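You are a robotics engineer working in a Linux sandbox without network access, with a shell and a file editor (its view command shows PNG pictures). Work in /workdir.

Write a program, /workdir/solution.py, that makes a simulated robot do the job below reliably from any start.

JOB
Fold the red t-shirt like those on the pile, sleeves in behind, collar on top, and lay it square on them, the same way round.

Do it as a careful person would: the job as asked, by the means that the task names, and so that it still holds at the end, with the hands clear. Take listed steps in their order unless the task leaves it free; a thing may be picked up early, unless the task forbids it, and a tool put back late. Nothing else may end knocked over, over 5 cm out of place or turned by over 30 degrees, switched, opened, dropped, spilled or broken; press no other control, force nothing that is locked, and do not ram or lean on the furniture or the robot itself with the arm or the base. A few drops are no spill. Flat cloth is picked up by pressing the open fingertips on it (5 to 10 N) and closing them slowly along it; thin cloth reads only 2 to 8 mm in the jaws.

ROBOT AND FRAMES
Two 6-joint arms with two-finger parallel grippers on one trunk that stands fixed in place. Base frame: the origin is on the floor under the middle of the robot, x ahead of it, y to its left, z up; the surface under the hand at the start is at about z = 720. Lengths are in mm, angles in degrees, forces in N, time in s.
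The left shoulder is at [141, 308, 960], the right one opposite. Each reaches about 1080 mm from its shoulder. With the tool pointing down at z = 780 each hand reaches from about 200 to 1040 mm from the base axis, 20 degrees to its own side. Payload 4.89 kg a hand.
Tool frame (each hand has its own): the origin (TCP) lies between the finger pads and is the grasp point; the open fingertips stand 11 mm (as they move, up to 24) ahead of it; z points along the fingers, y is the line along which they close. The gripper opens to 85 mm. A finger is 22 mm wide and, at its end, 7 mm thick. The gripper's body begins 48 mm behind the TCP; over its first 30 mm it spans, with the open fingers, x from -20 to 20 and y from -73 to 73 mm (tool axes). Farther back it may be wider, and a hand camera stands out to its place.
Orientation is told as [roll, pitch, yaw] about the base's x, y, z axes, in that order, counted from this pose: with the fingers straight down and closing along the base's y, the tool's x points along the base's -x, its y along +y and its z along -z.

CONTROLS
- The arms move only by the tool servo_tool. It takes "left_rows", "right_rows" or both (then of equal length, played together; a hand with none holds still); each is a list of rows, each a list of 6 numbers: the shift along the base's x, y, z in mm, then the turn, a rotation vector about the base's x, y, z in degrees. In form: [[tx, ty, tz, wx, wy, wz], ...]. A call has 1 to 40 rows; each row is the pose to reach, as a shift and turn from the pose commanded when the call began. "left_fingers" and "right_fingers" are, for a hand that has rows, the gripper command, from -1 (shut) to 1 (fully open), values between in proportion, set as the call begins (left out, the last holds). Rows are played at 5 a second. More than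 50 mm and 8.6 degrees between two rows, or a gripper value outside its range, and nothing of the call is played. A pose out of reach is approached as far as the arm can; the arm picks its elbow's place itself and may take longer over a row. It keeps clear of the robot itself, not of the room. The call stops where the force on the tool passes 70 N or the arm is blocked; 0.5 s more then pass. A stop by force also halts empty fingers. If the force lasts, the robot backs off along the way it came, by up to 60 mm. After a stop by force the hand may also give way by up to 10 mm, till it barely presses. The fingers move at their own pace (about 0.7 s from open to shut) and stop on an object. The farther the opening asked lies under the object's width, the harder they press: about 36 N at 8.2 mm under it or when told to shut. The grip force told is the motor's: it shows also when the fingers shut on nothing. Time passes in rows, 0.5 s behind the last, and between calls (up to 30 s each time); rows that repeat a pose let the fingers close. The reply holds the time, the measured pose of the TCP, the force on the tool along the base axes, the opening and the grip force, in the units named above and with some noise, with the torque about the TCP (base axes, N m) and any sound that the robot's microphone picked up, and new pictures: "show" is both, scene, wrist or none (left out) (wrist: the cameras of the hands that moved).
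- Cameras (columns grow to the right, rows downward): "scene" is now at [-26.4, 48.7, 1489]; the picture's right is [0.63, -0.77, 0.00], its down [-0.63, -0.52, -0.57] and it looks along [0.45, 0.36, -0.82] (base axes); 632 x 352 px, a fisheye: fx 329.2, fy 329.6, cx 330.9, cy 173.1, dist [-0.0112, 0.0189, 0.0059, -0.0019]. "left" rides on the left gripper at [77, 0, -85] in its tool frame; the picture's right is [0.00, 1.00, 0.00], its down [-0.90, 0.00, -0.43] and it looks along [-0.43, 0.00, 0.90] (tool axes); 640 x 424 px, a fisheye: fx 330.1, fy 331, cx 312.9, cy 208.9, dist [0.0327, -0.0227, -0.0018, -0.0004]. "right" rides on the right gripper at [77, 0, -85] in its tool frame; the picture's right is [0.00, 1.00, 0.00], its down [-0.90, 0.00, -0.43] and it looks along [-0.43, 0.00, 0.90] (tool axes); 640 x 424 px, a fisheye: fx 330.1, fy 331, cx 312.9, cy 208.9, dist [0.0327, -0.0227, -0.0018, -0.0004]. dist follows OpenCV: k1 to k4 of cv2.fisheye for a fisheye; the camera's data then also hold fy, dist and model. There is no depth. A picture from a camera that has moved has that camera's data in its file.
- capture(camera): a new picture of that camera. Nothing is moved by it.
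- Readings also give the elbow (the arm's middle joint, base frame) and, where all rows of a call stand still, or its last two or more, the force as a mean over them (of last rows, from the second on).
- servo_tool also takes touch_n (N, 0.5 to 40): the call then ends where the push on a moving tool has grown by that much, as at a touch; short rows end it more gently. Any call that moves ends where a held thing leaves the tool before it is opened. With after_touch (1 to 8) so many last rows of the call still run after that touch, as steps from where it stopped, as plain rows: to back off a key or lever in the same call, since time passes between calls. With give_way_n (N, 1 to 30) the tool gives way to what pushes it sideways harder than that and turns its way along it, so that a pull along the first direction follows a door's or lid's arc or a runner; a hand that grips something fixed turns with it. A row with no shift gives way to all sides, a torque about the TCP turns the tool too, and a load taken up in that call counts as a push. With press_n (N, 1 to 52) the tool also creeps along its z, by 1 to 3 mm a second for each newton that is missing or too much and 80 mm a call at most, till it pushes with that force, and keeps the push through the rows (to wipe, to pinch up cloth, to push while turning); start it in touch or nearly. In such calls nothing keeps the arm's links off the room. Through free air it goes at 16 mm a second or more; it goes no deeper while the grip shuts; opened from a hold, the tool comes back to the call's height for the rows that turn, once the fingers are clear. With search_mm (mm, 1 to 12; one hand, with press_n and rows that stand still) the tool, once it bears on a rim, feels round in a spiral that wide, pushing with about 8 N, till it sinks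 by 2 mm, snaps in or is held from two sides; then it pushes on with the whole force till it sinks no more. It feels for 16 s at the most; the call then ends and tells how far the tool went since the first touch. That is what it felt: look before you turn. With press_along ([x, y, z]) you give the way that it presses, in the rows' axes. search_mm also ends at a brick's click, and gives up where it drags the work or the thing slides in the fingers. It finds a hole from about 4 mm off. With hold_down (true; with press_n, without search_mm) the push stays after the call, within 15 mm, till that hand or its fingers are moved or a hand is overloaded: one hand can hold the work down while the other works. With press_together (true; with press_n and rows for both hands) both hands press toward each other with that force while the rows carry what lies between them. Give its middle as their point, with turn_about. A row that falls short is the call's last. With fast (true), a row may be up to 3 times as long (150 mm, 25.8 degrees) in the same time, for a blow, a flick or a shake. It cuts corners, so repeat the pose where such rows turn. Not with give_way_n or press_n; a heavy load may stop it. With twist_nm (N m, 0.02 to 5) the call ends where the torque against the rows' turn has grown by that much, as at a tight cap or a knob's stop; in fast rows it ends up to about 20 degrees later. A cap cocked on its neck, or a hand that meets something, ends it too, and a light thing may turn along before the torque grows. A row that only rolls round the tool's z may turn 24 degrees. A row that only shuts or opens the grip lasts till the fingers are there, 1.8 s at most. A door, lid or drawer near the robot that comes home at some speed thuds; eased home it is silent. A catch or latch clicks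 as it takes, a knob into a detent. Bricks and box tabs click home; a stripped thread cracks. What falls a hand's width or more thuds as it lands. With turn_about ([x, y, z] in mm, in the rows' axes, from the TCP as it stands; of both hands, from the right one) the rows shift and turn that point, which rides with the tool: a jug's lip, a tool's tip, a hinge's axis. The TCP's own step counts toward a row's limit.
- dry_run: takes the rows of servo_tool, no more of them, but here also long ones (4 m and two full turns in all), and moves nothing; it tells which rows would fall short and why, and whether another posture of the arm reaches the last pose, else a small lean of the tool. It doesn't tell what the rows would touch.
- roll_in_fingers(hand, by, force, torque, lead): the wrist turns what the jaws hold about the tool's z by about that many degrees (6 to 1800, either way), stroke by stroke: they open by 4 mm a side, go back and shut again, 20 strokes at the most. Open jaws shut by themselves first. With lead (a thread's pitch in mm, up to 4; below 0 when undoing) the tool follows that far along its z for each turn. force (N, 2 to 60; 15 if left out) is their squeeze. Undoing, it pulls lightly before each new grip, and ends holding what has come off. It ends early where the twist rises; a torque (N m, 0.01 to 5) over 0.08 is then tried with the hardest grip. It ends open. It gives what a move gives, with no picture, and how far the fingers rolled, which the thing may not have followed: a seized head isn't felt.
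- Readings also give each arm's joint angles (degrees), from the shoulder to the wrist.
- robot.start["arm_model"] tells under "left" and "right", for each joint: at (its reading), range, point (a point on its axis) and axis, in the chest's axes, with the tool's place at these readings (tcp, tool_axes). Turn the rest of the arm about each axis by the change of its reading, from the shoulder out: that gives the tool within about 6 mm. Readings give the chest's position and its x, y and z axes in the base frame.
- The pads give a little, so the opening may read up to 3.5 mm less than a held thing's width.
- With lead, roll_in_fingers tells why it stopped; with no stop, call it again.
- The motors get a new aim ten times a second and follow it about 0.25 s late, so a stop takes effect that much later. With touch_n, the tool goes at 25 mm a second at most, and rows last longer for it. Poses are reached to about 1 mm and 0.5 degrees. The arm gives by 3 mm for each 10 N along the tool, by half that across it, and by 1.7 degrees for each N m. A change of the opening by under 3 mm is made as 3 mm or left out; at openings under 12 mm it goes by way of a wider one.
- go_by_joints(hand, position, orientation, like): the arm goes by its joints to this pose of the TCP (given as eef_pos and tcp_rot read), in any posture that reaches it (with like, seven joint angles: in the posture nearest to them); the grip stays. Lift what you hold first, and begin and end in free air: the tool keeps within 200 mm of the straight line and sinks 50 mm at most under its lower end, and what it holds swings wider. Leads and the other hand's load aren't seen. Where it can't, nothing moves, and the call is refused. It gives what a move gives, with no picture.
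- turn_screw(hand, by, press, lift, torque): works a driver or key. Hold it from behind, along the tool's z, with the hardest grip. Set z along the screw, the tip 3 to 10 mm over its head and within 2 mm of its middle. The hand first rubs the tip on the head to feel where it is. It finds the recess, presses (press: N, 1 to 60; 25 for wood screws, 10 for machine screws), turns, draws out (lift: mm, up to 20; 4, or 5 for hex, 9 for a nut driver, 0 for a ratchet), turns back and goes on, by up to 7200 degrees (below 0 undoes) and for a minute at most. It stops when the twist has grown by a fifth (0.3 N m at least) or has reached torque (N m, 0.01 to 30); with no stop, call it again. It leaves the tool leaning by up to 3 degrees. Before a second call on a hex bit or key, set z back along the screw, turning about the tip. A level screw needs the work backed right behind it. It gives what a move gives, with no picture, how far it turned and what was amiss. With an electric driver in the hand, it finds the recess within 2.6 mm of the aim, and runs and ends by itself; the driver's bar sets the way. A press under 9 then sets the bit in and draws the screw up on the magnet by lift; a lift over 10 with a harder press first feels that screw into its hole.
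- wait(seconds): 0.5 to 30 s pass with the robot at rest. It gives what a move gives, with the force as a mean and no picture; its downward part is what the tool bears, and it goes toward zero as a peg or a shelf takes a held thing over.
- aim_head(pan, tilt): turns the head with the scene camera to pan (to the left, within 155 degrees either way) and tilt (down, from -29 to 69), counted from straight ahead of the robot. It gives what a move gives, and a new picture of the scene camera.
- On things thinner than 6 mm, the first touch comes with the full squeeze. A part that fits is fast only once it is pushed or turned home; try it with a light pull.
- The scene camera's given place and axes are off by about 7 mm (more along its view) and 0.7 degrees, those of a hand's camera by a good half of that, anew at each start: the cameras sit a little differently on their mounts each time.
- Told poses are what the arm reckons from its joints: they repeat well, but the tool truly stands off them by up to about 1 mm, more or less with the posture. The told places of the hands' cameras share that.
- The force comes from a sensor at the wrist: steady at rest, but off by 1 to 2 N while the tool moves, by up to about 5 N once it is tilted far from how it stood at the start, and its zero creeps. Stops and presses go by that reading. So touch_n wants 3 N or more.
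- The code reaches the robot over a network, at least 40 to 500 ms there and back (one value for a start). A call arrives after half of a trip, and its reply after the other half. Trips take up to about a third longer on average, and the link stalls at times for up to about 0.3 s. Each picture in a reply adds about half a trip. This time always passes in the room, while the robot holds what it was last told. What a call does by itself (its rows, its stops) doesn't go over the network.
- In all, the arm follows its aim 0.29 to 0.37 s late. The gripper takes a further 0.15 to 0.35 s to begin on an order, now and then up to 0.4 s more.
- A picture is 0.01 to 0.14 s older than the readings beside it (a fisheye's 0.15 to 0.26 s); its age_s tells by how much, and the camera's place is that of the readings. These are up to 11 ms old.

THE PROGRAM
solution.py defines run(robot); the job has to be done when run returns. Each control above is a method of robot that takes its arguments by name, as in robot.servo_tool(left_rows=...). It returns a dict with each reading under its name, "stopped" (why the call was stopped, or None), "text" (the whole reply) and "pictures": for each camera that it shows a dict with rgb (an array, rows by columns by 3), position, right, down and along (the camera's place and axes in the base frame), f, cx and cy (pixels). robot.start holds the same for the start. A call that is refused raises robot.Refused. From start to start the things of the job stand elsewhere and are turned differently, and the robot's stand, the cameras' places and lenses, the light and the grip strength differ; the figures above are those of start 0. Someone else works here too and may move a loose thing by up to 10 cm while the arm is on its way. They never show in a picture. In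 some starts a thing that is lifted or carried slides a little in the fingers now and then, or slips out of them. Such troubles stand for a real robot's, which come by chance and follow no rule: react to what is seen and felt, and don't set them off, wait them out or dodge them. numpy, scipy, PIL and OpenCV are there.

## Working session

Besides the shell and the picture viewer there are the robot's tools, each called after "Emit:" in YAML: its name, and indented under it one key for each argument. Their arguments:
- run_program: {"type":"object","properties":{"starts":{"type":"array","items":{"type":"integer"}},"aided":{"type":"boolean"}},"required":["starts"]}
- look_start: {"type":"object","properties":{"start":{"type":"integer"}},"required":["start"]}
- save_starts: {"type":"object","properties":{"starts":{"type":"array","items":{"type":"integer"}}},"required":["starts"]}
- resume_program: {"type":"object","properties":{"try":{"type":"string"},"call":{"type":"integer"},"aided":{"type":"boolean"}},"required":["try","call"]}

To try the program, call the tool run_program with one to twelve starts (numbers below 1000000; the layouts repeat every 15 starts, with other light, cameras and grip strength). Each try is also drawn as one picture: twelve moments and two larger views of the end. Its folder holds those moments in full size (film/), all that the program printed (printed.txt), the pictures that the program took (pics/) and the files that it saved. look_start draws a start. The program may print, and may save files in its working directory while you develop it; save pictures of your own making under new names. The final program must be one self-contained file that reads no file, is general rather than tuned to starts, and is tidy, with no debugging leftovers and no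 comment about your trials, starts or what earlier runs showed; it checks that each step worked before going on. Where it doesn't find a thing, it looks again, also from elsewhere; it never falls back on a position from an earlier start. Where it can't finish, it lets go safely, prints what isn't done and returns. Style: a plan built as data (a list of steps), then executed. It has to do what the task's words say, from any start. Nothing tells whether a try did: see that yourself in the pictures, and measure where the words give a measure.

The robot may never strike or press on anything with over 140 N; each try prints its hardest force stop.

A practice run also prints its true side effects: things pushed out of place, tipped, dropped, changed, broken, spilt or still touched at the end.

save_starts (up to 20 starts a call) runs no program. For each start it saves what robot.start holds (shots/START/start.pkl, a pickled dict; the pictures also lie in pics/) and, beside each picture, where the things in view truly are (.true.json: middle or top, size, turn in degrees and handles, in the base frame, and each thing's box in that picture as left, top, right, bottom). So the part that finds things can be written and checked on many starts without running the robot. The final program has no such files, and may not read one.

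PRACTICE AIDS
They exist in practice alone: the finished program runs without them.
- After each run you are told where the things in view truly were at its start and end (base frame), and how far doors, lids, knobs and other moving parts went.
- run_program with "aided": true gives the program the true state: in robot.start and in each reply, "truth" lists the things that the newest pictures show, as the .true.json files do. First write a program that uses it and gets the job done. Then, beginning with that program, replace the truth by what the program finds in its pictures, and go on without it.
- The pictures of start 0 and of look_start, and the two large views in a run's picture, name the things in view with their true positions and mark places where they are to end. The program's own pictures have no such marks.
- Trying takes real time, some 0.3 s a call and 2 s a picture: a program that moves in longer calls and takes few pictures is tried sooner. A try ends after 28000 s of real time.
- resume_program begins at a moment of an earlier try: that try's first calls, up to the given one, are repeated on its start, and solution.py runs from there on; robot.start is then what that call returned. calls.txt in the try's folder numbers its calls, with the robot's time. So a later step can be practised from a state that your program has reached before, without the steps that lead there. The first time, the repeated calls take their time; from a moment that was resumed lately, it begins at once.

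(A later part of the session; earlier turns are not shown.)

```bash
cd /workdir && cat src/40_vision.py src/45_shapes.py
```

```text
# ---------------------------------------------------------------- pictures

def box_corners(x, y, z):
    return np.array(list(itertools.product(x, y, z)), float)


class Picture:
    """A fisheye picture and the camera that took it."""

    def __init__(self, data, hand_pose=None, opening=OPEN):
        self.rgb = np.asarray(data["rgb"])
        self.origin = np.array(data["position"], float)
        self.axes = np.array([data["right"], data["down"], data["along"]], float)
        self.focal = np.array([data["f"], data.get("fy", data["f"])])
        self.centre = np.array([data["cx"], data["cy"]])
        self.dist = np.r_[np.array(data.get("dist", np.zeros(4)))[::-1], 1.0]
        self.clear = np.zeros(self.rgb.shape[:2], np.uint8)
        cv2.circle(self.clear, tuple(self.centre.astype(int)), int(self.focal[0]), 1, -1)
        self.clear[[0, -1]] = self.clear[:, [0, -1]] = 0
        if hand_pose is not None:
            for box in self.gripper_boxes(opening):
                shadow = self.project(hand_pose[:3] + box @ tool_axes(hand_pose).T)
                cv2.fillConvexPoly(self.clear, cv2.convexHull(shadow.astype(np.int32)), 0)

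    @staticmethod
    def gripper_boxes(opening):
        pad, tip = opening / 2, fingertip_reach(opening)
        yield box_corners((-22, 22), (-80, 80), (-80, -52))
        for side in (1, -1):
            yield box_corners((-14, 14), side * np.array([pad - 5, pad + 16]), (-30, tip + 5))
            yield box_corners((-20, 20), side * np.array([pad - 15, pad + 34]), (-60, -20))

    def _bent(self, angle):
        return angle * np.polyval(self.dist, angle ** 2)

    def project(self, points):
        v = (points - self.origin) @ self.axes.T
        radius = norm(v[..., :2]) + 1e-9
        angle = np.minimum(np.arctan2(radius, v[..., 2]), 1.45)
        return self.centre + self.focal * v[..., :2] * (self._bent(angle) / radius)[..., None]

    def rays(self, pixels):
        q = (pixels - self.centre) / self.focal
        angle = bent = norm(q)
        for _ in range(6):
            angle = angle + bent - self._bent(angle)
        return np.concatenate([unit(q) * np.sin(angle)[..., None], np.cos(angle)[..., None]], -1) @ self.axes

    def on_plane(self, pixels, z):
        rays = self.rays(pixels)
        return self.origin[:2] + rays[..., :2] * ((z - self.origin[2]) / rays[..., 2:])


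class TopView:
    """Pictures laid out on a level plane, rows along x and columns along y; earlier pictures lie on top."""

    def __init__(self, pictures, middle, half, z, cell):
        self.cell, self.z, self.origin = cell, z, np.asarray(middle, float) - half
        ticks = np.arange(0, 2 * half, cell)
        points = np.stack(np.meshgrid(ticks + self.origin[0], ticks + self.origin[1], [z], indexing="ij"), -1)[:, :, 0]
        self.rgb = np.zeros(points.shape, np.uint8)
        self.seen = np.zeros(points.shape[:2], bool)
        for picture in pictures:
            pixels = picture.project(points).astype(np.float32)
            fresh = (cv2.remap(picture.clear, pixels, None, cv2.INTER_NEAREST) > 0) & ~self.seen
            self.rgb[fresh] = cv2.remap(picture.rgb, pixels, None, cv2.INTER_LINEAR)[fresh]
            self.seen |= fresh
        self.colours, self.grid = Colours(self.rgb), points[..., :2]

    def place(self, cells):
        return self.origin + self.cell * np.asarray(cells, float)

    def cells(self, places):
        return (np.asarray(places) - self.origin) / self.cell

    def points(self, mask):
        return self.place(np.argwhere(mask))

    def sample(self, values, places):
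        cells = np.moveaxis(self.cells(places), -1, 0)
        return ndimage.map_coordinates(values, cells, output=float, order=1, mode="nearest")

    def cut_off(self, mask):
        """The places where a patch runs out of sight."""
        return self.points(mask & ndimage.binary_dilation(~self.seen, iterations=3, border_value=1))

    def outline(self, mask):
        contours, _ = cv2.findContours(mask.astype(np.uint8), cv2.RETR_EXTERNAL, cv2.CHAIN_APPROX_NONE)
        ring = self.place(max(contours, key=len)[:, 0, ::-1])
        ring = ndimage.gaussian_filter1d(ring, 1.5, axis=0, mode="wrap")
        if dot(left_of(ring), np.roll(ring, -1, 0)).sum() < 0:
            ring = ring[::-1]
        return Outline(resampled(np.vstack([ring, ring[:1]]), Outline.STEP)[:-1])


def resampled(line, step):
    length = np.r_[0, np.cumsum(norm(np.diff(line, axis=0)))]
    ticks = np.linspace(0, length[-1], max(int(round(length[-1] / step)), 1) + 1)
    return np.stack([np.interp(ticks, length, part) for part in line.T], -1)


class Colours:
    """Sorts the cells of a view by colour, relative to how the mat looks in it."""

    def __init__(self, rgb):
        smooth = cv2.GaussianBlur(rgb.astype(np.float32) / 255, (0, 0), 0.8)
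        self.hue, self.saturation, self.value = hue, saturation, value = np.moveaxis(
            cv2.cvtColor(smooth, cv2.COLOR_RGB2HSV), -1, 0)
        self.red = (abs(wrap(hue + 3)) < 19) & (saturation > 0.28) & (value > 0.08)
        blue = (abs(hue - 214) < 19) & (saturation > 0.2) & (value > 0.08)
        mat_hue, mat_saturation = (np.median(hue[blue]), np.percentile(saturation[blue], 70)) if blue.any() else (210, 0.5)
        self.mat = (abs(hue - mat_hue) < 12) & (saturation > 0.68 * mat_saturation) & (value > 0.08)
        self.dyed = (abs(wrap(hue - mat_hue)) > 13) & (saturation > 0.3) & (value > 0.15) & ~self.red


def largest_patch(mask, cleaning=1):
    labels, count = ndimage.label(ndimage.binary_opening(mask, iterations=cleaning))
    if count == 0:
        return labels > 0
    return labels == 1 + np.argmax(np.bincount(labels.ravel())[1:])


def hull_of(mask):
    hull = np.zeros(mask.shape, np.uint8)
    cv2.fillConvexPoly(hull, cv2.convexHull(cv2.findNonZero(mask.astype(np.uint8))), 1)
    return hull > 0


# ---------------------------------------------------------------- shapes

class Frame:
    """A place on the table with a direction, or an array of them: `along` runs that way and `across` to its left."""

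    def __init__(self, origin, forward):
        self.origin, self.forward = np.asarray(origin, float), np.asarray(forward, float)

    def __getitem__(self, index):
        part = copy.copy(self)
        part.origin, part.forward = self.origin[index], self.forward[index]
        return part

    def local(self, xy):
        return np.stack([dot(xy - self.origin, self.forward), dot(xy - self.origin, left_of(self.forward))], -1)

    def at(self, along, across=0.0):
        along, across = np.asarray(along)[..., None], np.asarray(across)[..., None]
        return self.origin + along * self.forward + across * left_of(self.forward)


class Rectangle(Frame):
    def __init__(self, middle, forward, length, width):
        super().__init__(middle, forward)
        self.size = np.array([length, width])

    def distance(self, xy):
        outside = abs(self.local(xy)) - self.size / 2
        return norm(np.maximum(outside, 0)) + np.minimum(outside.max(-1), 0)

    def local_corners(self):
        return self.size / 2 * [[1, 1], [-1, 1], [-1, -1], [1, -1]]

    def corners(self):
        return self.at(*self.local_corners().T)

    def facing(self, direction):
        """The same rectangle, with the side that lies most nearly that way as its front."""
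        turns = int(np.round(wrap(bearing(direction) - bearing(self.forward)) / 90))
        return Rectangle(self.origin, heading(bearing(self.forward) + 90 * turns), *np.roll(self.size, turns))

    @staticmethod
    def fitted(ring):
        """The rectangle that most of an outline runs along."""
        middle, size, angle = cv2.minAreaRect(ring.astype(np.float32))
        fit = np.r_[middle, angle, size]
        for slack in (12.0, 3.0):
            fit = optimize.least_squares(lambda q: Rectangle(q[:2], heading(q[2]), *q[3:]).distance(ring), fit,
                                         loss="cauchy", f_scale=slack).x
        return Rectangle(fit[:2], heading(fit[2]), *fit[3:])

    def reaching(self, ring):
        """The same rectangle with its front moved to the foremost point of an outline."""
        back, front = -self.size[0] / 2, self.local(ring)[:, 0].max()
        return Rectangle(self.at((back + front) / 2), self.forward, front - back, self.size[1])


def folded_shape(ring):
    """The rectangle round a folded shirt, whose front is the side with the hollow of the neck."""
    box = Rectangle.fitted(ring)
    sides = [box.facing(heading(bearing(box.forward) + turn)) for turn in (0, 90, 180, 270)]

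    def hollow(side):
        along, across = side.local(ring).T
        near, share = along > side.size[0] / 4, abs(across) / side.size[1]
        return along[near & (share > 0.2) & (share < 0.36)].max(initial=0) - along[near & (share < 0.08)].max(initial=0)

    return max(sides, key=hollow).reaching(ring)


class Outline:
    """A closed, counter-clockwise line of points STEP apart."""

    STEP = 4.0

    def __init__(self, ring):
        self.ring, self.tree = ring, cKDTree(ring)
        self.outward = -left_of(unit(np.roll(ring, -2, 0) - np.roll(ring, 2, 0)))
        self.before = bearing(np.roll(ring, 2, 0) - np.roll(ring, 10, 0))
        self.after = bearing(np.roll(ring, -10, 0) - np.roll(ring, -2, 0))
        self.turn = wrap(bearing(np.roll(ring, -7, 0) - ring) - bearing(ring - np.roll(ring, 7, 0)))
        self.corners = np.flatnonzero((self.turn > 35) & (self.turn == ndimage.maximum_filter1d(self.turn, 11, mode="wrap")))

    def nearest(self, xy):
        return self.ring[self.tree.query(xy)[1]]

    def nearest_corner(self, xy):
        return min(self.ring[self.corners], key=lambda corner: norm(corner - xy))

    def farthest(self, direction):
        return self.ring[np.argmax(self.ring @ direction)]

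    def straight_from(self, index):
        """How far the outline runs straight on from one of its points, on the side where that is farther."""
        lengths = []
        for way in (1, -1):
            run = self.ring[(index + way * np.arange(3, 55)) % len(self.ring)]
            off_chord = abs((run - run[0]) @ left_of(unit(run - run[0])).T)
            lengths.append(self.STEP * np.argmax(np.r_[np.triu(off_chord).max(0) > 12, True]))
        return max(lengths)

    def edge(self, frame, outward, within):
        """The straight line along the part that faces one way and lies within bounds in a frame.

        Gives it as a frame that faces outward, and how far that part stands out from it.
        """
        local = frame.local(self.ring)
        part = self.ring[(self.outward @ outward > 0.3) & (local > within[0]).all(1) & (local < within[1]).all(1)]
        if len(part) < 10:
            raise Trouble("an edge of the shirt is not where it should be")
        *way, x, y = cv2.fitLine(part.astype(np.float32), cv2.DIST_HUBER, 2.0, 0.01, 0.01).ravel()
        line = Frame((x, y), left_of(way) * np.sign(left_of(way) @ outward))
        return line, line.local(part)[:, 0].max()


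class Pattern:
    """The outline of the shirt lying flat, in a frame that runs from the middle of the hem to the collar."""

    HEM, ARMPIT, CUFF, TIP, HORN, NAPE = np.array([(0, 160), (262, 160), (238, 203), (320, 250), (428, 54), (412, 0)], float)

    def __init__(self, drawn_in=0.0):
        seam, self.corner = (self.TIP + self.HORN) / 2, self.HEM - (0, drawn_in)
        half = [("hem", (0, 0), self.corner), ("side", self.corner, self.ARMPIT - (40, drawn_in / 2)),
                ("cuff", self.CUFF, self.TIP), ("sleeve", self.TIP, seam), ("shoulder", seam, self.HORN),
                ("neck", self.HORN, self.NAPE)]
        points, outward, parts = [], [], []
        for (name, start, end), side in itertools.product(half, (1, -1)):
            line = resampled(np.array([start, end], float), 9.0)
            points.append((line[1:] + line[:-1]) / 2 * (1, side))
            outward += [left_of(unit(line[-1] - line[0])) * (1, side)] * len(points[-1])
            parts += [(name, side)] * len(points[-1])
        self.points, self.outward, self.parts = np.vstack(points), np.array(outward), parts

    def chosen(self, names, sides=(1, -1)):
        return np.array([name in names and side in sides for name, side in self.parts])

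    def _agreement(self, outline, origins, angles, use):
        frames = Frame(origins[:, None], heading(angles)[:, None])
        points = frames.at(*self.points[use].T)
        outward = frames.at(*self.outward[use].T) - frames.origin
        distance, index = outline.tree.query(points)
        facing = np.clip((dot(outward, outline.outward[index]) - 0.6) / 0.25, 0, 1)
        return points, outward, dot(outline.ring[index] - points, outward), distance, facing

    def agreement(self, outline, frame, use, slack=8.0):
        """Which share of these parts of the pattern runs along the outline."""
        *_, distance, facing = self._agreement(outline, frame.origin[None], bearing(frame.forward)[None], use)
        return float(np.mean(facing * np.exp(-(distance / slack) ** 4)))

    def _settled(self, outline, origins, angles, use):
        for slack in (25, 25, 20, 15, 12, 9, 7, 7):
            points, outward, off, distance, facing = self._agreement(outline, origins, angles, use)
            weight = facing * np.exp(-(distance / slack) ** 2)
            centres = points.mean(1)
            effect = np.dstack([outward, dot(left_of(points - centres[:, None]), outward) / 200])
            normal = np.einsum("hn,hni,hnj->hij", weight, effect, effect) + 0.3 * np.eye(3)
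            step = np.linalg.solve(normal, np.einsum("hn,hni,hn->hi", weight, effect, off)[..., None])[..., 0]
            origins = origins + step[:, :2] + left_of(origins - centres) * step[:, 2:] / 200
            angles = angles + np.degrees(step[:, 2] / 200)
        return origins, angles

    def refit(self, outline, frame, use):
        """The frame near this one in which these parts of the pattern lie on the outline."""
        origins, angles = self._settled(outline, frame.origin[None], bearing(frame.forward)[None], use)
        return Frame(origins[0], heading(angles[0]))

    def match(self, outline, anchors, use, stray):
        """Lay parts of the pattern on the outline, trying each anchor on each corner. Gives the best frame and score."""
        origins, angles = [], []
        for (anchor, before, after), corner in itertools.product(anchors, outline.corners):
            for angle in (outline.before[corner] - bearing(anchor - before), outline.after[corner] - bearing(after - anchor)):
                origins.append(outline.ring[corner] - Frame((0, 0), heading(angle)).at(*anchor))
                angles.append(angle)
        if not angles:
            return Frame(outline.ring[0], (1, 0)), 0.0
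        origins, angles = self._settled(outline, np.array(origins), np.array(angles), use)
        *_, distance, facing = self._agreement(outline, origins, angles, use)
        scores = np.mean(facing * np.exp(-(distance / 8.0) ** 4), 1)
        along, across = np.moveaxis(Frame(origins[:, None], heading(angles)[:, None]).local(outline.ring), -1, 0)
        scores -= np.mean(stray(along, across), 1)
        best = np.argmax(scores)
        return Frame(origins[best], heading(angles[best])), float(scores[best])

    @staticmethod
    def _anchor(corner, toward_hem, toward_neck, side):
        corner, before, after = (np.array(p) * (1, side) for p in (corner, toward_neck, toward_hem))
        return (corner, before, after) if side > 0 else (corner, after, before)

    @classmethod
    def find_hem(cls, outline):
        """The frame and score of the hem with the sides next to it. Its corners may be drawn in a little."""
        def stray(along, across):
            return 2 * ((along < -20) | (along < 170) & (abs(across) > cls.HEM[1] + 25))

        found = []
        for pattern in map(cls, (0.0, 7.0, 14.0)):
            anchors = [cls._anchor(pattern.corner, (0, 0), cls.ARMPIT, side) for side in (1, -1)]
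            found.append(pattern.match(outline, anchors, pattern.chosen(("hem", "side")), stray))
        return max(found, key=lambda match: match[1])

    def find_sleeve(self, outline):
        """The frame, score and side of the sleeve that best shows with its shoulder and the neck."""
        found = []
        for side in (1, -1):
            use = self.chosen(("cuff", "sleeve", "shoulder"), (side,)) | self.chosen(("neck",))
            anchors = [self._anchor(self.TIP, self.CUFF, self.HORN, side), self._anchor(self.CUFF, self.ARMPIT, self.TIP, side)]
            found.append(self.match(outline, anchors, use, lambda along, across: along > self.HORN[0] + 30) + (side,))
        return max(found, key=lambda match: match[1])
```

```bash
cd /workdir && cat src/50_eyes.py src/60_handling.py
```

```text
# ---------------------------------------------------------------- looking

class Shirt:
    """The red shirt as a view from above shows it."""

    def __init__(self, view):
        colours, self.view = view.colours, view
        red = largest_patch(colours.red)
        if red.sum() * view.cell ** 2 < 8000:
            raise Trouble("the red shirt is not in sight")
        pale = (colours.saturation < 0.24) | (abs(colours.hue - 45) < 20)
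        printed = pale & hull_of(red) & (colours.value > 0.9 * np.median(colours.value[red]))
        printed = ndimage.binary_opening(printed, iterations=2)
        self.mask = ndimage.binary_fill_holes(largest_patch(red | ndimage.binary_dilation(printed)))
        self.points, self.outline = view.points(self.mask), view.outline(self.mask)
        self.area = len(self.points) * view.cell ** 2
        self.print_area = (printed & self.mask).sum() * view.cell ** 2
        self.middle = (self.points.min(0) + self.points.max(0)) / 2
        self.depths = view.cell * (ndimage.distance_transform_edt(self.mask) - ndimage.distance_transform_edt(~self.mask))

    def depth(self, places):
        """How far inside the outline these places lie; below zero outside it."""
        return self.view.sample(self.depths, places)

    def covers(self, place):
        return self.depth(place[None])[0] > 0

    def inside(self, tip, by=18.0):
        """A place just inside a tip of the outline, and the way that the tip points."""
        out = unit(tip - self.points[norm(self.points - tip) < 45].mean(0))
        return tip - by * out, out

    def bulk(self, tip):
        """Which share of the ground round a tip is covered: little where a thin corner sticks out."""
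        return np.sum(norm(self.points - tip) < 55) * self.view.cell ** 2 / (np.pi * 55 ** 2)

    def tips(self):
        """The corners of the outline. First come thin ones with a straight flank, as a sleeve or the hem has."""
        outline = self.outline
        return outline.ring[sorted(outline.corners, key=lambda i: self.bulk(outline.ring[i]) - 0.0015 * outline.straight_from(i))]


class Eyes:
    """Takes pictures with the hands' cameras and finds things in them."""

    def __init__(self, hands):
        self.hands, self.room = hands, hands.room
        start = hands.reading["pictures"]
        self.mount = {hand: (start[hand]["position"] - hands.at[hand][:3]) @ tool_axes(hands.at[hand])
                      for hand in HANDS}
        self.first_pictures = [Picture(start[name], hands.at.get(name)) for name in (*HANDS, "scene")]
        self.error = {hand: np.zeros(2) for hand in HANDS}
        self.asides = itertools.cycle((0.0, -20.0, 20.0))

    def picture(self, hand):
        at = self.hands.at[hand]
        picture = Picture(self.hands.robot.capture(camera=hand)["pictures"][hand], at, self.hands.opening(hand))
        picture.origin[:2] -= self.error[hand] @ [heading(at[3]), heading(at[3] + 90)]
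        return picture

    def pose_with_camera_at(self, hand, xy, z, yaw, lean=(0.0, 0.0)):
        p = pose(xy, z, yaw, lean)
        p[:2] -= (tool_axes(p) @ self.mount[hand])[:2]
        return p

    def within_reach(self, hand, xy, reach=560.0):
        base = self.hands.arms[hand].base[:2]
        return base + unit(xy - base) * np.clip(norm(xy - base), 300, reach)

    def look_pose(self, hand, target, forward, aside=0.0, z=LOOK_Z):
        """A pose that has the target in the middle of the part of the picture that the fingers leave free."""
        height = z + 85 - TABLE
        camera = self.within_reach(hand, target - 0.2 * height * forward + aside * left_of(forward),
                                   560 + 0.8 * (LOOK_Z - z))
        slant = unit(target - camera) * np.degrees(np.arctan2(norm(target - camera), height))
        p = self.pose_with_camera_at(hand, camera, z, bearing(forward), slant - 17 * forward)
        return self.hands.arms[hand].leaning_to_reach(p)

    def look(self, target):
        """A picture of a place from either hand; the one from more nearly above comes first."""
        forward = unit(target)
        options = [{hand: self.look_pose(hand, target, forward, apart * self.hands.arms[hand].side) for hand in HANDS}
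                   for apart in (120, 160, 210, 280, 360)]
        goals = max(options, key=lambda option: min(self.room.for_hands(option), 5))
        self.hands.travel(goals, grips=dict.fromkeys(HANDS, OPEN))
        return sorted(map(self.picture, HANDS), key=lambda picture: norm(picture.origin[:2] - target))

    def look_closely(self, target):
        """One picture from nearer by, with the other hand out of the way."""
        hand = min(HANDS, key=lambda hand: norm(self.hands.arms[hand].base[:2] - target))
        forward = unit(target - self.hands.arms[hand].base[:2])
        self.hands.travel({hand: self.look_pose(hand, target, forward, z=1130.0)}, grips=dict.fromkeys(HANDS, OPEN))
        return self.picture(hand)

    def look_round(self):
        """Pictures of the whole work surface, from elsewhere than the last time."""
        pictures, aside = [], next(self.asides)
        for back, turn in ((0, 0), (35, 0), (0, -45)):
            goals = {hand: self.room.rest_pose(hand, aside) for hand in HANDS}
            for hand, goal in goals.items():
                goal[2:] += [-2 * back, turn * self.hands.arms[hand].side, *(-back * heading(goal[3]))]
            self.hands.travel(goals, grips=dict.fromkeys(HANDS, OPEN))
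            pictures += map(self.picture, HANDS)
        return pictures

    def spot_shirt(self, pictures):
        """Roughly where the shirt is: the largest red patch on or against the mat. With none, where to search."""
        view = TopView(pictures, self.room.middle, 900, TABLE, 4.0)
        near_mat = ndimage.distance_transform_edt(~largest_patch(view.colours.mat, 2)) * view.cell < 150
        points = view.points(largest_patch(view.colours.red & near_mat))
        return points.mean(0) if len(points) * view.cell ** 2 > 3000 else self.room.middle

    def shirt(self, near, z=TABLE + 4):
        """The whole shirt from above. Looks again if it isn't where expected or is cut off."""
        for _ in range(4):
            pictures = self.look(near)
            try:
                shirt = Shirt(TopView(pictures, near, 480, z, 2.0))
            except Trouble:
                near = self.spot_shirt(pictures + self.look_round())
                continue
            if norm(shirt.middle - near) > 90:
                near = shirt.middle
                continue
            cut = shirt.view.cut_off(shirt.mask)
            if len(cut):
                shirt = Shirt(TopView(pictures + self.look((cut.mean(0) + near) / 2), shirt.middle, 480, z, 2.0))
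            return shirt
        raise Trouble("the red shirt is not in sight")

    def has_moved(self, shirt, hand):
        """Whether the shirt under a hand no longer lies as it was seen."""
        view = TopView([self.picture(hand)], self.hands.at[hand][:2], 130, shirt.view.z, 3.0)
        depth = shirt.depth(view.grid)
        changed = view.colours.mat & (depth > 20) | view.colours.red & (depth < -50) & (self.room.on_mat(view.grid) > 30)
        return changed.sum() * view.cell ** 2 > 1500

    def mat(self, pictures):
        """The rectangle that most pictures show as mat."""
        votes = 0
        for picture in pictures:
            view = TopView([picture], self.room.middle, 1000, TABLE, 4.0)
            counts = view.seen & (norm(view.grid - picture.origin[:2]) < 850) & (view.grid[..., 0] > PLATE_FRONT - 20)
            votes = votes + counts * np.where(view.colours.mat, 1.0, -0.7)
        patch = largest_patch(votes > 0, 4)
        if patch.sum() * view.cell ** 2 < 3e5:
            raise Trouble("the mat is not in sight")
        return Rectangle.fitted(view.outline(patch).ring)

    def top_of_pile(self, pictures, near, half, z, cell):
        """The view, and the patch of it that the uppermost folded shirt fills."""
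        view = TopView(pictures, near, half, z, cell)
        dyed = view.colours.dyed & (self.room.mat.distance(view.grid) < 15)
        patch = largest_patch(dyed, int(16 / cell))
        if patch.sum() * cell ** 2 < 8000:
            raise Trouble("the pile is not in sight")
        alike = abs(wrap(view.colours.hue - np.median(view.colours.hue[patch]))) < 30
        return view, ndimage.binary_fill_holes(largest_patch(dyed & alike, 2))

    def spot_pile(self, pictures):
        view, patch = self.top_of_pile(pictures, self.room.middle, 800, TABLE + 35, 4.0)
        return view.points(patch).mean(0)

    def pile(self, near):
        """The uppermost folded shirt, with its collar to the front and with its rounded edges, which lie in shade."""
        for _ in range(4):
            picture = self.look_closely(near)
            try:
                view, patch = self.top_of_pile([picture], near, 320, self.room.pile_top - 6, 1.5)
            except Trouble:
                near = self.spot_pile(self.look_round())
                continue
            ring = view.outline(patch).ring
            if not len(view.cut_off(patch)) and norm(ring.mean(0) - near) < 60:
                shape = folded_shape(ring)
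                return Rectangle(shape.origin, shape.forward, *(shape.size + 12))
            near = ring.mean(0)
        raise Trouble("the pile is not wholly in sight")

    def calibrate(self, hand, landmark):
        """Find by how much a camera misplaces things: turned about itself, it has to see the shirt stay put."""
        camera = self.within_reach(hand, landmark - 170 * unit(landmark - self.hands.arms[hand].base[:2]), 580)
        yaws = bearing(landmark - camera) + np.array([-45.0, 45.0])
        views = []
        for yaw in yaws:
            self.hands.travel({hand: self.pose_with_camera_at(hand, camera, LOOK_Z, yaw)})
            views.append(TopView([self.picture(hand)], landmark, 300, TABLE, 1.5))
        first, second = (view.colours.red.astype(np.float32) for view in views)
        inner = np.s_[16:-16, 16:-16]
        both = ndimage.binary_erosion(views[0].seen & views[1].seen, np.ones((33, 33))).astype(np.float32)
        misfit = cv2.matchTemplate(first, second[inner], cv2.TM_SQDIFF, mask=both[inner])
        if misfit.min() < 0.05 * (second * both).sum() - 100:
            shift = 1.5 * (np.array(np.unravel_index(misfit.argmin(), misfit.shape)) - 16)
            turns = [np.array([heading(yaw), heading(yaw + 90)]).T for yaw in yaws]
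            self.error[hand] += np.linalg.solve(turns[0] - turns[1], shift)



# ---------------------------------------------------------------- handling cloth

def fold_track(line, height, back, drag, resting):
    """The fingertips' track for a fold on the mat: up till the flap hangs free, then down over the flap.

    `line` stands on the fold and faces the part that is to end on top. The fold comes to lie `drag` behind it.
    """
    rise, fall = np.linspace(0, 1, 4), np.linspace(0, 1, 7)
    return pose(line.at(np.r_[back * rise, back - (back + drag) * fall]),
                TABLE + np.r_[height * rise, height + (resting - height) * fall],
                bearing(line.forward) + 90, np.outer(np.r_[0 * rise, fall], line.forward))


def lift_track(line, goal, floor):
    """The fingertips' track that lifts the shirt by its cross fold, on this line, and drapes it over a rectangle."""
    rise, cross, fall = np.linspace(0, 1, 4), np.r_[np.linspace(0, 1, 6)[1:], 1, 1], np.linspace(0, 1, 10)
    rim, hang = goal.size[0] / 2, goal.size[0] - 25
    yaw, turn = bearing(line.forward) + 90, wrap(bearing(goal.forward) - bearing(line.forward))
    lifted, over = line.at(190), goal.at(rim + 40)
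    return np.vstack([pose(line.at(190 * rise), TABLE + (hang + 28) * rise, yaw),
                      pose(lifted + np.outer(cross, over - lifted), max(floor + 20, TABLE + 32) + hang, yaw + turn * cross),
                      pose(goal.at(rim + 40 - (2 * rim + 13) * fall), floor + hang + 10 - (hang - 12) * fall, yaw + turn,
                           np.outer(fall, goal.forward))])


class Shove:
    """A push that slides the pile along an arc toward a place, or an array of such pushes.

    The open fingers bear on the side of the lowest shirt. They steer the pile so long as the arc is wide.
    """

    RADIUS = 400.0
    LEANS = (36.0, 18.0, 0.0)    # a hand that leans stays clear of a shirt that juts out on top

    def __init__(self, pile, place):
        aim, chord = bearing(place - pile.origin), norm(place - pile.origin)
        side = np.round(wrap(aim - bearing(pile.forward)) / 90)
        way = bearing(pile.forward) + 90 * side
        askew = wrap(aim - way)
        bend = np.sign(askew) * np.minimum(abs(askew), np.degrees(chord / (2 * self.RADIUS)))
        self.length = chord * np.cos(np.radians(askew - bend)) / np.sinc(bend / 180)
        gone, bent = (np.multiply.outer(np.linspace(0, 1, 7), whole) for whole in (self.length, bend))
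        middles = Frame(pile.origin, heading(way + bent)).at(gone * np.sinc(bent / 180))
        self.piles = Rectangle(middles, heading(bearing(pile.forward) + 2 * bent), *pile.size)
        self.way = way + 2 * bent
        self.edges = Frame(middles - np.where(side % 2, *pile.size[::-1])[..., None] / 2 * heading(self.way), heading(self.way))

    @classmethod
    def choices(cls):
        """Places in the pile's frame to which one push takes it."""
        side, length, bend = np.meshgrid(np.arange(0, 360, 90), np.arange(80.0, 481.0, 80.0), np.linspace(-0.9, 0.9, 5))
        return (length[..., None] * heading(side + bend * np.degrees(length / (2 * cls.RADIUS)))).reshape(-1, 2)

    def clearance(self, free):
        """The least that a measure of free ground comes to along the push: round the pile, and at the fingers."""
        rim = self.piles.local_corners()
        rim = np.vstack([rim, (rim + np.roll(rim, 1, 0)) / 2])
        return np.min([*(free(self.piles.at(*point)) for point in rim), free(self.edges.at(-45)) - 50], (0, 1))

    def paths(self, room, loaded):
        """Each way for a hand to come up to the pile, push it and draw back, as (room, hand, path)."""
        stations, gap = [0, *range(7), 6], np.r_[30, np.zeros(7), 30].reshape(-1, *[1] * self.length.ndim)
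        edges, way = self.edges[stations], self.way[stations]
        for hand, lean, turn in itertools.product(HANDS, self.LEANS[:2 if loaded else 3], (180, 0)):
            ahead, up = FINGER / 2 * heading(lean)
            azimuth = room.arms[hand].azimuth(edges.origin[3])
            yaw = way - way[3] + azimuth + wrap(way[3] + turn - azimuth)
            path = with_tips_at(edges.at(-ahead - gap), TABLE + 4 + up, yaw, lean * edges.forward, OPEN)
            yield room.for_hands({hand: path}).min(0), hand, path

    def room_both_ways(self, room):
        """The least room that a hand has for this push and for the one that brings the pile back, loaded."""
        back = Shove(self.piles[-1], self.piles[0].origin)
        return np.min([np.max([option[0] for option in shove.paths(room, shove is back)], 0) for shove in (self, back)], 0)


class Handling:
    """Pinches cloth up, drapes it and lets go of it."""

    TILT = 28.0     # how far the fingers lean as they lay an edge down
    ASKEW = 10.0    # leaning farther toward one finger, the other one misses the cloth

    def __init__(self, hands, eyes):
        self.hands, self.eyes, self.room, self.arms = hands, eyes, hands.room, hands.arms
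        self.taken = {}

    def either_way(self, hand, path):
        """A path as it is for the two ways round that a hand can hold the same thing."""
        azimuth = self.arms[hand].azimuth(path[0, :2])
        nearer = azimuth + wrap(path[0, 3] - azimuth, 180)
        return [path + [0, 0, 0, yaw - path[0, 3], 0, 0] for yaw in (nearer, nearer - np.copysign(180, nearer - azimuth))]

    def shares(self, *paths):
        """Every way to give each path to a hand, as (merit, room, paths by hand); the best comes first."""
        options = []
        for hands in itertools.permutations(HANDS, len(paths)):
            for ways in itertools.product(*map(self.either_way, hands, paths)):
                given, awkward, room = {}, 0.0, np.inf
                for hand, way in zip(hands, ways):
                    arm = self.arms[hand]
                    given[hand] = arm.leaning_to_reach(way)
                    extra_lean = norm(given[hand][:, 4:] - way[:, 4:])
                    awkward += (0.03 * abs(way[0, 3] - arm.azimuth(way[0, :2])) + 0.002 * norm(way[0, :2] - arm.base[:2])
                                + 1.5 * extra_lean[0] + 0.2 * extra_lean.max())
                    askew = abs(given[hand][0, 4:] @ heading(way[0, 3] + 90))
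                    room = min(room, 8 * (self.ASKEW - askew))
                room = min(room, self.room.for_hands(given).min())
                options.append((min(room, 35) + 2 * min(room - 8, 0) - awkward, room, given))
        return sorted(options, key=lambda option: -option[0])

    def hover(self, poses, opening):
        """Bring the open fingers over these poses."""
        if any(abs(self.room.pile.distance(p[:2])) < opening / 2 + 8 for p in poses.values()):
            raise NoRoom("the fingers would straddle the pile's edge")
        self.hands.travel({hand: raised(p, self.room.floor(p[:2]) + fingertip_reach(opening) + 70) for hand, p in poses.items()},
                          grips=dict.fromkeys(poses, opening))

    def pinch(self, poses, shirt, opening):
        """From above these poses, press the open fingertips on the cloth and shut them."""
        hands, lowest = self.hands, TABLE + fingertip_reach(opening)
        if any(self.eyes.has_moved(shirt, hand) for hand in poses):
            raise Missed("the shirt has been moved")
        hands.move({hand: [raised(p, hands.at[hand][2] - 46)] for hand, p in poses.items()})
        for hand, p in poses.items():
            hands.move({hand: [raised(p, lowest - 4)]}, speed=25, touch_n=6)
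        self.taken = {hand: raised(hands.at[hand], max(hands.at[hand][2], lowest + 3)) for hand in poses}
        if not hands.move({hand: [p] for hand, p in self.taken.items()}, grips=dict.fromkeys(poses, 0.0)):
            hands.grip(dict.fromkeys(poses, 0.0))
        if min(map(hands.opening, poses)) < 1.0:
            raise Missed("the fingers shut on nothing")

    def carry(self, paths, speed):
        if not self.hands.move(paths, speed) or min(map(self.hands.opening, paths)) < 0.5:
            raise Trouble("a move with the shirt was stopped, or the shirt slipped")

    def let_go(self, direction, opening):
        """Open the fingers and brush them out over the edge that they held, which flattens it."""
        paths = {}
        for hand in self.taken:
            at = self.hands.at[hand]
            out = at + np.r_[40 * direction, 0, 0, 0, 0]
            paths[hand] = [at] * 4 + [*self.arms[hand].leaning_to_reach([out, raised(out, out[2] + 90)])]
        self.taken = {}
        if not self.hands.move(paths, speed=160, grips=dict.fromkeys(paths, opening)):
            self.put_down()

    def put_down(self):
        """After a mishap: lower what the hands hold to where they took it, let go and rise."""
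        hands = self.hands
        if any(norm(hands.at[hand][:3] - p[:3]) > 20 for hand, p in self.taken.items()):
            hands.move({hand: [raised(hands.at[hand], max(hands.at[hand][2], HOVER_Z)), raised(p, HOVER_Z + 50), raised(p, p[2] + 40)]
                        for hand, p in self.taken.items()}, speed=160)
        self.taken = {}
        for hand in HANDS:
            at = hands.at[hand]
            hands.move({hand: [at] * 5 + [raised(at, max(at[2], HOVER_Z + 50))]}, speed=160, grips={hand: 50.0})

    def lay_out(self, shirt, grip, yaw, side):
        """Lift the shirt by one place and draw that toward one side of the mat. Gives a frame there that faces along it."""
        room = self.room
        end, angle = room.places()
        way = heading(angle)
        cloth = np.min([room.for_cloth(end - back * way) - wide
                        for back, wide in ((-80, 30), (0, 60), (150, 120), (300, 140), (430, 110), (560, 30))], 0)
        end, angle, way, cloth = (part[cloth > min(cloth.max() - 30, -10)] for part in (end, angle, way, cloth))
        both = np.min([room.for_two([end + 75 * way, end - 410 * way], z).max(0) for z in (TABLE + 24, HOVER_Z + 100)], 0)
        best = None
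        for hand, arm in self.arms.items():
            last = pose(end, TABLE + 32, arm.azimuth(end) + wrap(angle - arm.azimuth(end), 180))
            high = arm.leaning_to_reach(pose(end - 540 * way, TABLE + 540, last[:, 3]))
            rooms = np.min([cloth, both, room.for_hands({hand: last}), room.for_hands({hand: high}) + 30], 0)
            for (first,) in self.either_way(hand, pose([grip], TABLE + 24, yaw)):
                first = arm.leaning_to_reach(first)
                score = (np.minimum(rooms, 40) + 2 * min(room.for_hands({hand: first}) - 10, 0) - 0.02 * norm(high[:, :2] - grip)
                         - 0.03 * abs(last[:, 3] - first[3]) - 0.1 * norm(high[:, 4:]) - 2 * norm(first[4:]) + 35 * side * way[:, 1])
                i = np.argmax(score)
                if best is None or score[i] > best[0]:
                    best = score[i], hand, first, high[i], last[i], way[i]
        _, hand, first, high, last, way = best
        if room.for_hands({hand: first}) < -10:
            raise NoRoom("no hand gets at this place")
        self.hover({hand: first}, 45)
        self.pinch({hand: first}, shirt, 45)
        low = last + np.r_[-70 * way, 18, 0, 0, 0]
        down = self.arms[hand].leaning_to_reach(high + np.outer(np.linspace(0, 1, 5)[1:], low - high))
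        up = self.hands.swing(hand, raised(self.hands.at[hand], 900), high, 0)
        self.carry({hand: np.vstack([up, high, high, down, last])}, 240)
        self.let_go(way, 45)
        return Frame(last[:2], -way)

    def spread(self, shirt, grips, span, drop, flip, wanted):
        """Lift the shirt by two places, pull it taut between them and draw it out on the mat.

        `span` is about how far apart they will be and `drop` how far the shirt hangs. `flip` is what turning it
        over is worth, and `wanted` rates frames on the held edge that face along it. Gives the frame chosen.
        """
        options = [(merit, Pair(self.arms, {hand: path[0] for hand, path in given.items()}))
                   for merit, room, given in self.shares(*[pose([xy], TABLE + 24, yaw) for xy, yaw in grips]) if room > -3][:4]
        landings = [(merit, pair, *self.landing(pair, shirt, span, drop, flip, wanted)) for merit, pair in options]
        if not any(np.isfinite(landing[2]) for landing in landings):
            raise NoRoom("the hands have no room to lift the shirt by both places")
        _, pair, _, frame, angle = max(landings, key=lambda landing: landing[0] / 2 + landing[2])
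        hands, run, top = self.hands, drop + 70, TABLE + drop + 60
        self.hover(pair.first, 40)
        self.pinch(pair.first, shirt, 40)
        self.carry(pair.lifted(frame.at(run), top, angle, np.linspace(0, 1, 5)), 240)
        pull = heading(angle) * max(span + 60 - pair.gap, 30) / 2
        hands.move({hand: [hands.at[hand] + np.r_[arm.side * pull, 0, 0, 0, 0]] for hand, arm in self.arms.items()},
                   speed=50, touch_n=3.5)
        width = norm(tips_of(hands.at["left"]) - tips_of(hands.at["right"])) - 16
        self.carry(pair.at(frame.at(np.r_[np.linspace(run, 60, 5), 0]), np.r_[np.linspace(top, TABLE + 50, 5), TABLE + 30], angle, width), 220)
        self.let_go(-frame.forward, 45)
        return frame

    def landing(self, pair, shirt, span, drop, flip, wanted):
        """Where best to draw out the shirt that this pair of hands holds: a score, the frame and the hands' line."""
        room, run, top = self.room, drop + 70, TABLE + drop + 60
        lying = np.copysign(1, dot(shirt.points.mean(0) - pair.middle, heading(pair.angle - 90)))
        end, angle = room.places(20.0, 7.5)
        end, angle = end[abs(angle - 90) < 100], angle[abs(angle - 90) < 100]
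        flipped = np.repeat([False, True], len(end))
        end, angle = np.tile(end, (2, 1)), np.tile(angle, 2)
        frame = Frame(end, heading(angle - 90 * lying + 180 * flipped))
        cloth = np.min([room.for_cloth(frame.at(back, wide * side)) for side in (-1, 0, 1) for back, wide
                        in ((-35, span / 2), (drop / 3, 200), (drop * 0.7, 250), (drop, 200), (run, 130))], 0)
        keep = np.flatnonzero(cloth > min(cloth.max() - 30, -15))
        frame, angle, cloth, flipped = (part[keep[::len(keep) // 4000 + 1]] for part in (frame, angle, cloth, flipped))
        low, high = pair.at(frame.at(-40), TABLE + 24, angle, span), pair.at(frame.at(run), top, angle, span)
        passed = [pair.lifted(frame.at(run), top, angle, share) for share in (0.0, 0.25, 0.5, 0.75, 1.0)]
        passed += [high, pair.at(frame.at(run / 2), (TABLE + top) / 2, angle, span), pair.at(frame.at(-40), TABLE + 120, angle, span)]
        clear = np.min([room.for_hands(low), *(room.for_hands(poses) + 5 for poses in passed)], 0)
        score = (np.minimum(np.minimum(cloth, clear + 20), 40) + 2 * np.minimum(clear - 10, 0) + wanted(frame) + flip * flipped
                 - 0.03 * abs(angle - 90) - 0.02 * abs(angle - pair.angle) - 0.01 * norm(frame.at(run) - pair.middle))
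        for hand in HANDS:
            lean = norm(high[hand][:, 4:])
            score -= 0.1 * lean + 0.4 * np.maximum(lean - 25, 0) + 2 * norm(low[hand][:, 4:])
        i = np.argmax(np.where(clear > -12, score, -np.inf))
        return score[i] if clear[i] > -12 else -np.inf, frame[i], angle[i]

    def ways_along(self, track, span, stretch=0.0):
        """The hands' paths for holding a ridge `span` apart and stretching it a little, with their room; the best come first.

        The track's lean is a share of TILT. Where the hands need room they tilt less, lean apart or lean to one side.
        """
        track = np.vstack([track, track[-1] - np.r_[40 * unit(track[-1, 4:]), 0, 0, 0, 0]])
        along, lifted = heading(track[:, 3]), np.arange(len(track))[:, None] > 0
        aside = along * np.interp(np.arange(len(track)), (0, len(track) / 2), (0, 1))[:, None]
        apart, options = (span + stretch * lifted) / 2, []
        for sway in (0, 12, -12):
            for share, parted in itertools.product((1.0, 0.5, 0.0), (0, 8, 16)):
                lean = np.where(lifted, share, 1) * self.TILT * track[:, 4:] + sway * aside
                merit, room, given = self.shares(*(with_tips_at(track[:, :2] + side * apart * along, track[:, 2], track[:, 3],
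                                                                lean - side * parted * along * lifted) for side in (1, -1)))[0]
                options.append((merit + 12 * share - parted - abs(sway) / 2, room, given))
            if not -120 < max(room for _, room, _ in options) < 5:
                break
        return [option[1:] for option in sorted(options, key=lambda option: -option[0])]

    def follow(self, shirt, opening, track, *hold):
        """Pinch up a ridge with both hands, take it along a track and let go of it."""
        for room, given in self.ways_along(track, *hold)[:4]:
            if room > -15:
                first = {hand: path[0] for hand, path in given.items()}
                self.hover(first, opening)
                if self.hands.can_follow(given):
                    self.pinch(first, shirt, opening)
                    self.carry({hand: path[1:-1] for hand, path in given.items()}, 135)
                    return self.let_go(-unit(track[-1, 4:]), 30)
        raise NoRoom("the hands have no room for this fold")

    def push(self, shove, loaded):
        """Slide the pile over the mat, with or without the red shirt on it."""
        hands = self.hands
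        room, hand, path = max(shove.paths(self.room, loaded), key=lambda option: min(option[0], 15))
        if room < -10:
            raise NoRoom("no hand gets behind the pile")
        hands.travel({hand: raised(path[0], HOVER_Z)}, grips={hand: OPEN})
        hands.move({hand: [raised(path[0], path[0, 2] + 45)]})
        if hands.move({hand: path[:1]}, speed=25, touch_n=6):
            hands.move({hand: path[1:]}, speed=70)
        hands.move({hand: [raised(hands.at[hand], HOVER_Z)]})

    def feel_height(self, xy, above):
        """The height at which shut fingertips meet something as they come down on a place."""
        (hand, (p,)), = self.shares(with_tips_at([xy], above, bearing(xy)))[0][2].items()
        self.hands.travel({hand: p}, grips={hand: 0.0})
        touched = not self.hands.move({hand: [p - [0, 0, above - TABLE - 10, 0, 0, 0]]}, speed=9, touch_n=3.5)
        height = tips_of(self.hands.at[hand])[2]
        self.hands.move({hand: [p]})
        if not touched:
            raise Trouble("the pile is not where it was seen")
        return height + 1


class Pair:
    """Two hands that hold the cloth and move as one."""

    def __init__(self, arms, first):
        self.arms, self.first = arms, first
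        between = first["left"][:2] - first["right"][:2]
        self.middle, self.gap, self.angle = first["right"][:2] + between / 2, norm(between), 90 + wrap(bearing(between) - 90)

    def at(self, middle, z, angle, width):
        return {hand: arm.leaning_to_reach(pose(middle + arm.side * width / 2 * heading(angle), z, self.first[hand][3] + angle - self.angle))
                for hand, arm in self.arms.items()}

    def lifted(self, middle, z, angle, share):
        """The poses at some share of the way from where the cloth was taken up to this place."""
        return self.at(self.middle + (middle - self.middle) * np.asarray(share)[..., None], np.interp(share, (0, 0.7), (HOVER_Z, z)),
                       self.angle + (angle - self.angle) * share, self.gap - 10)
```

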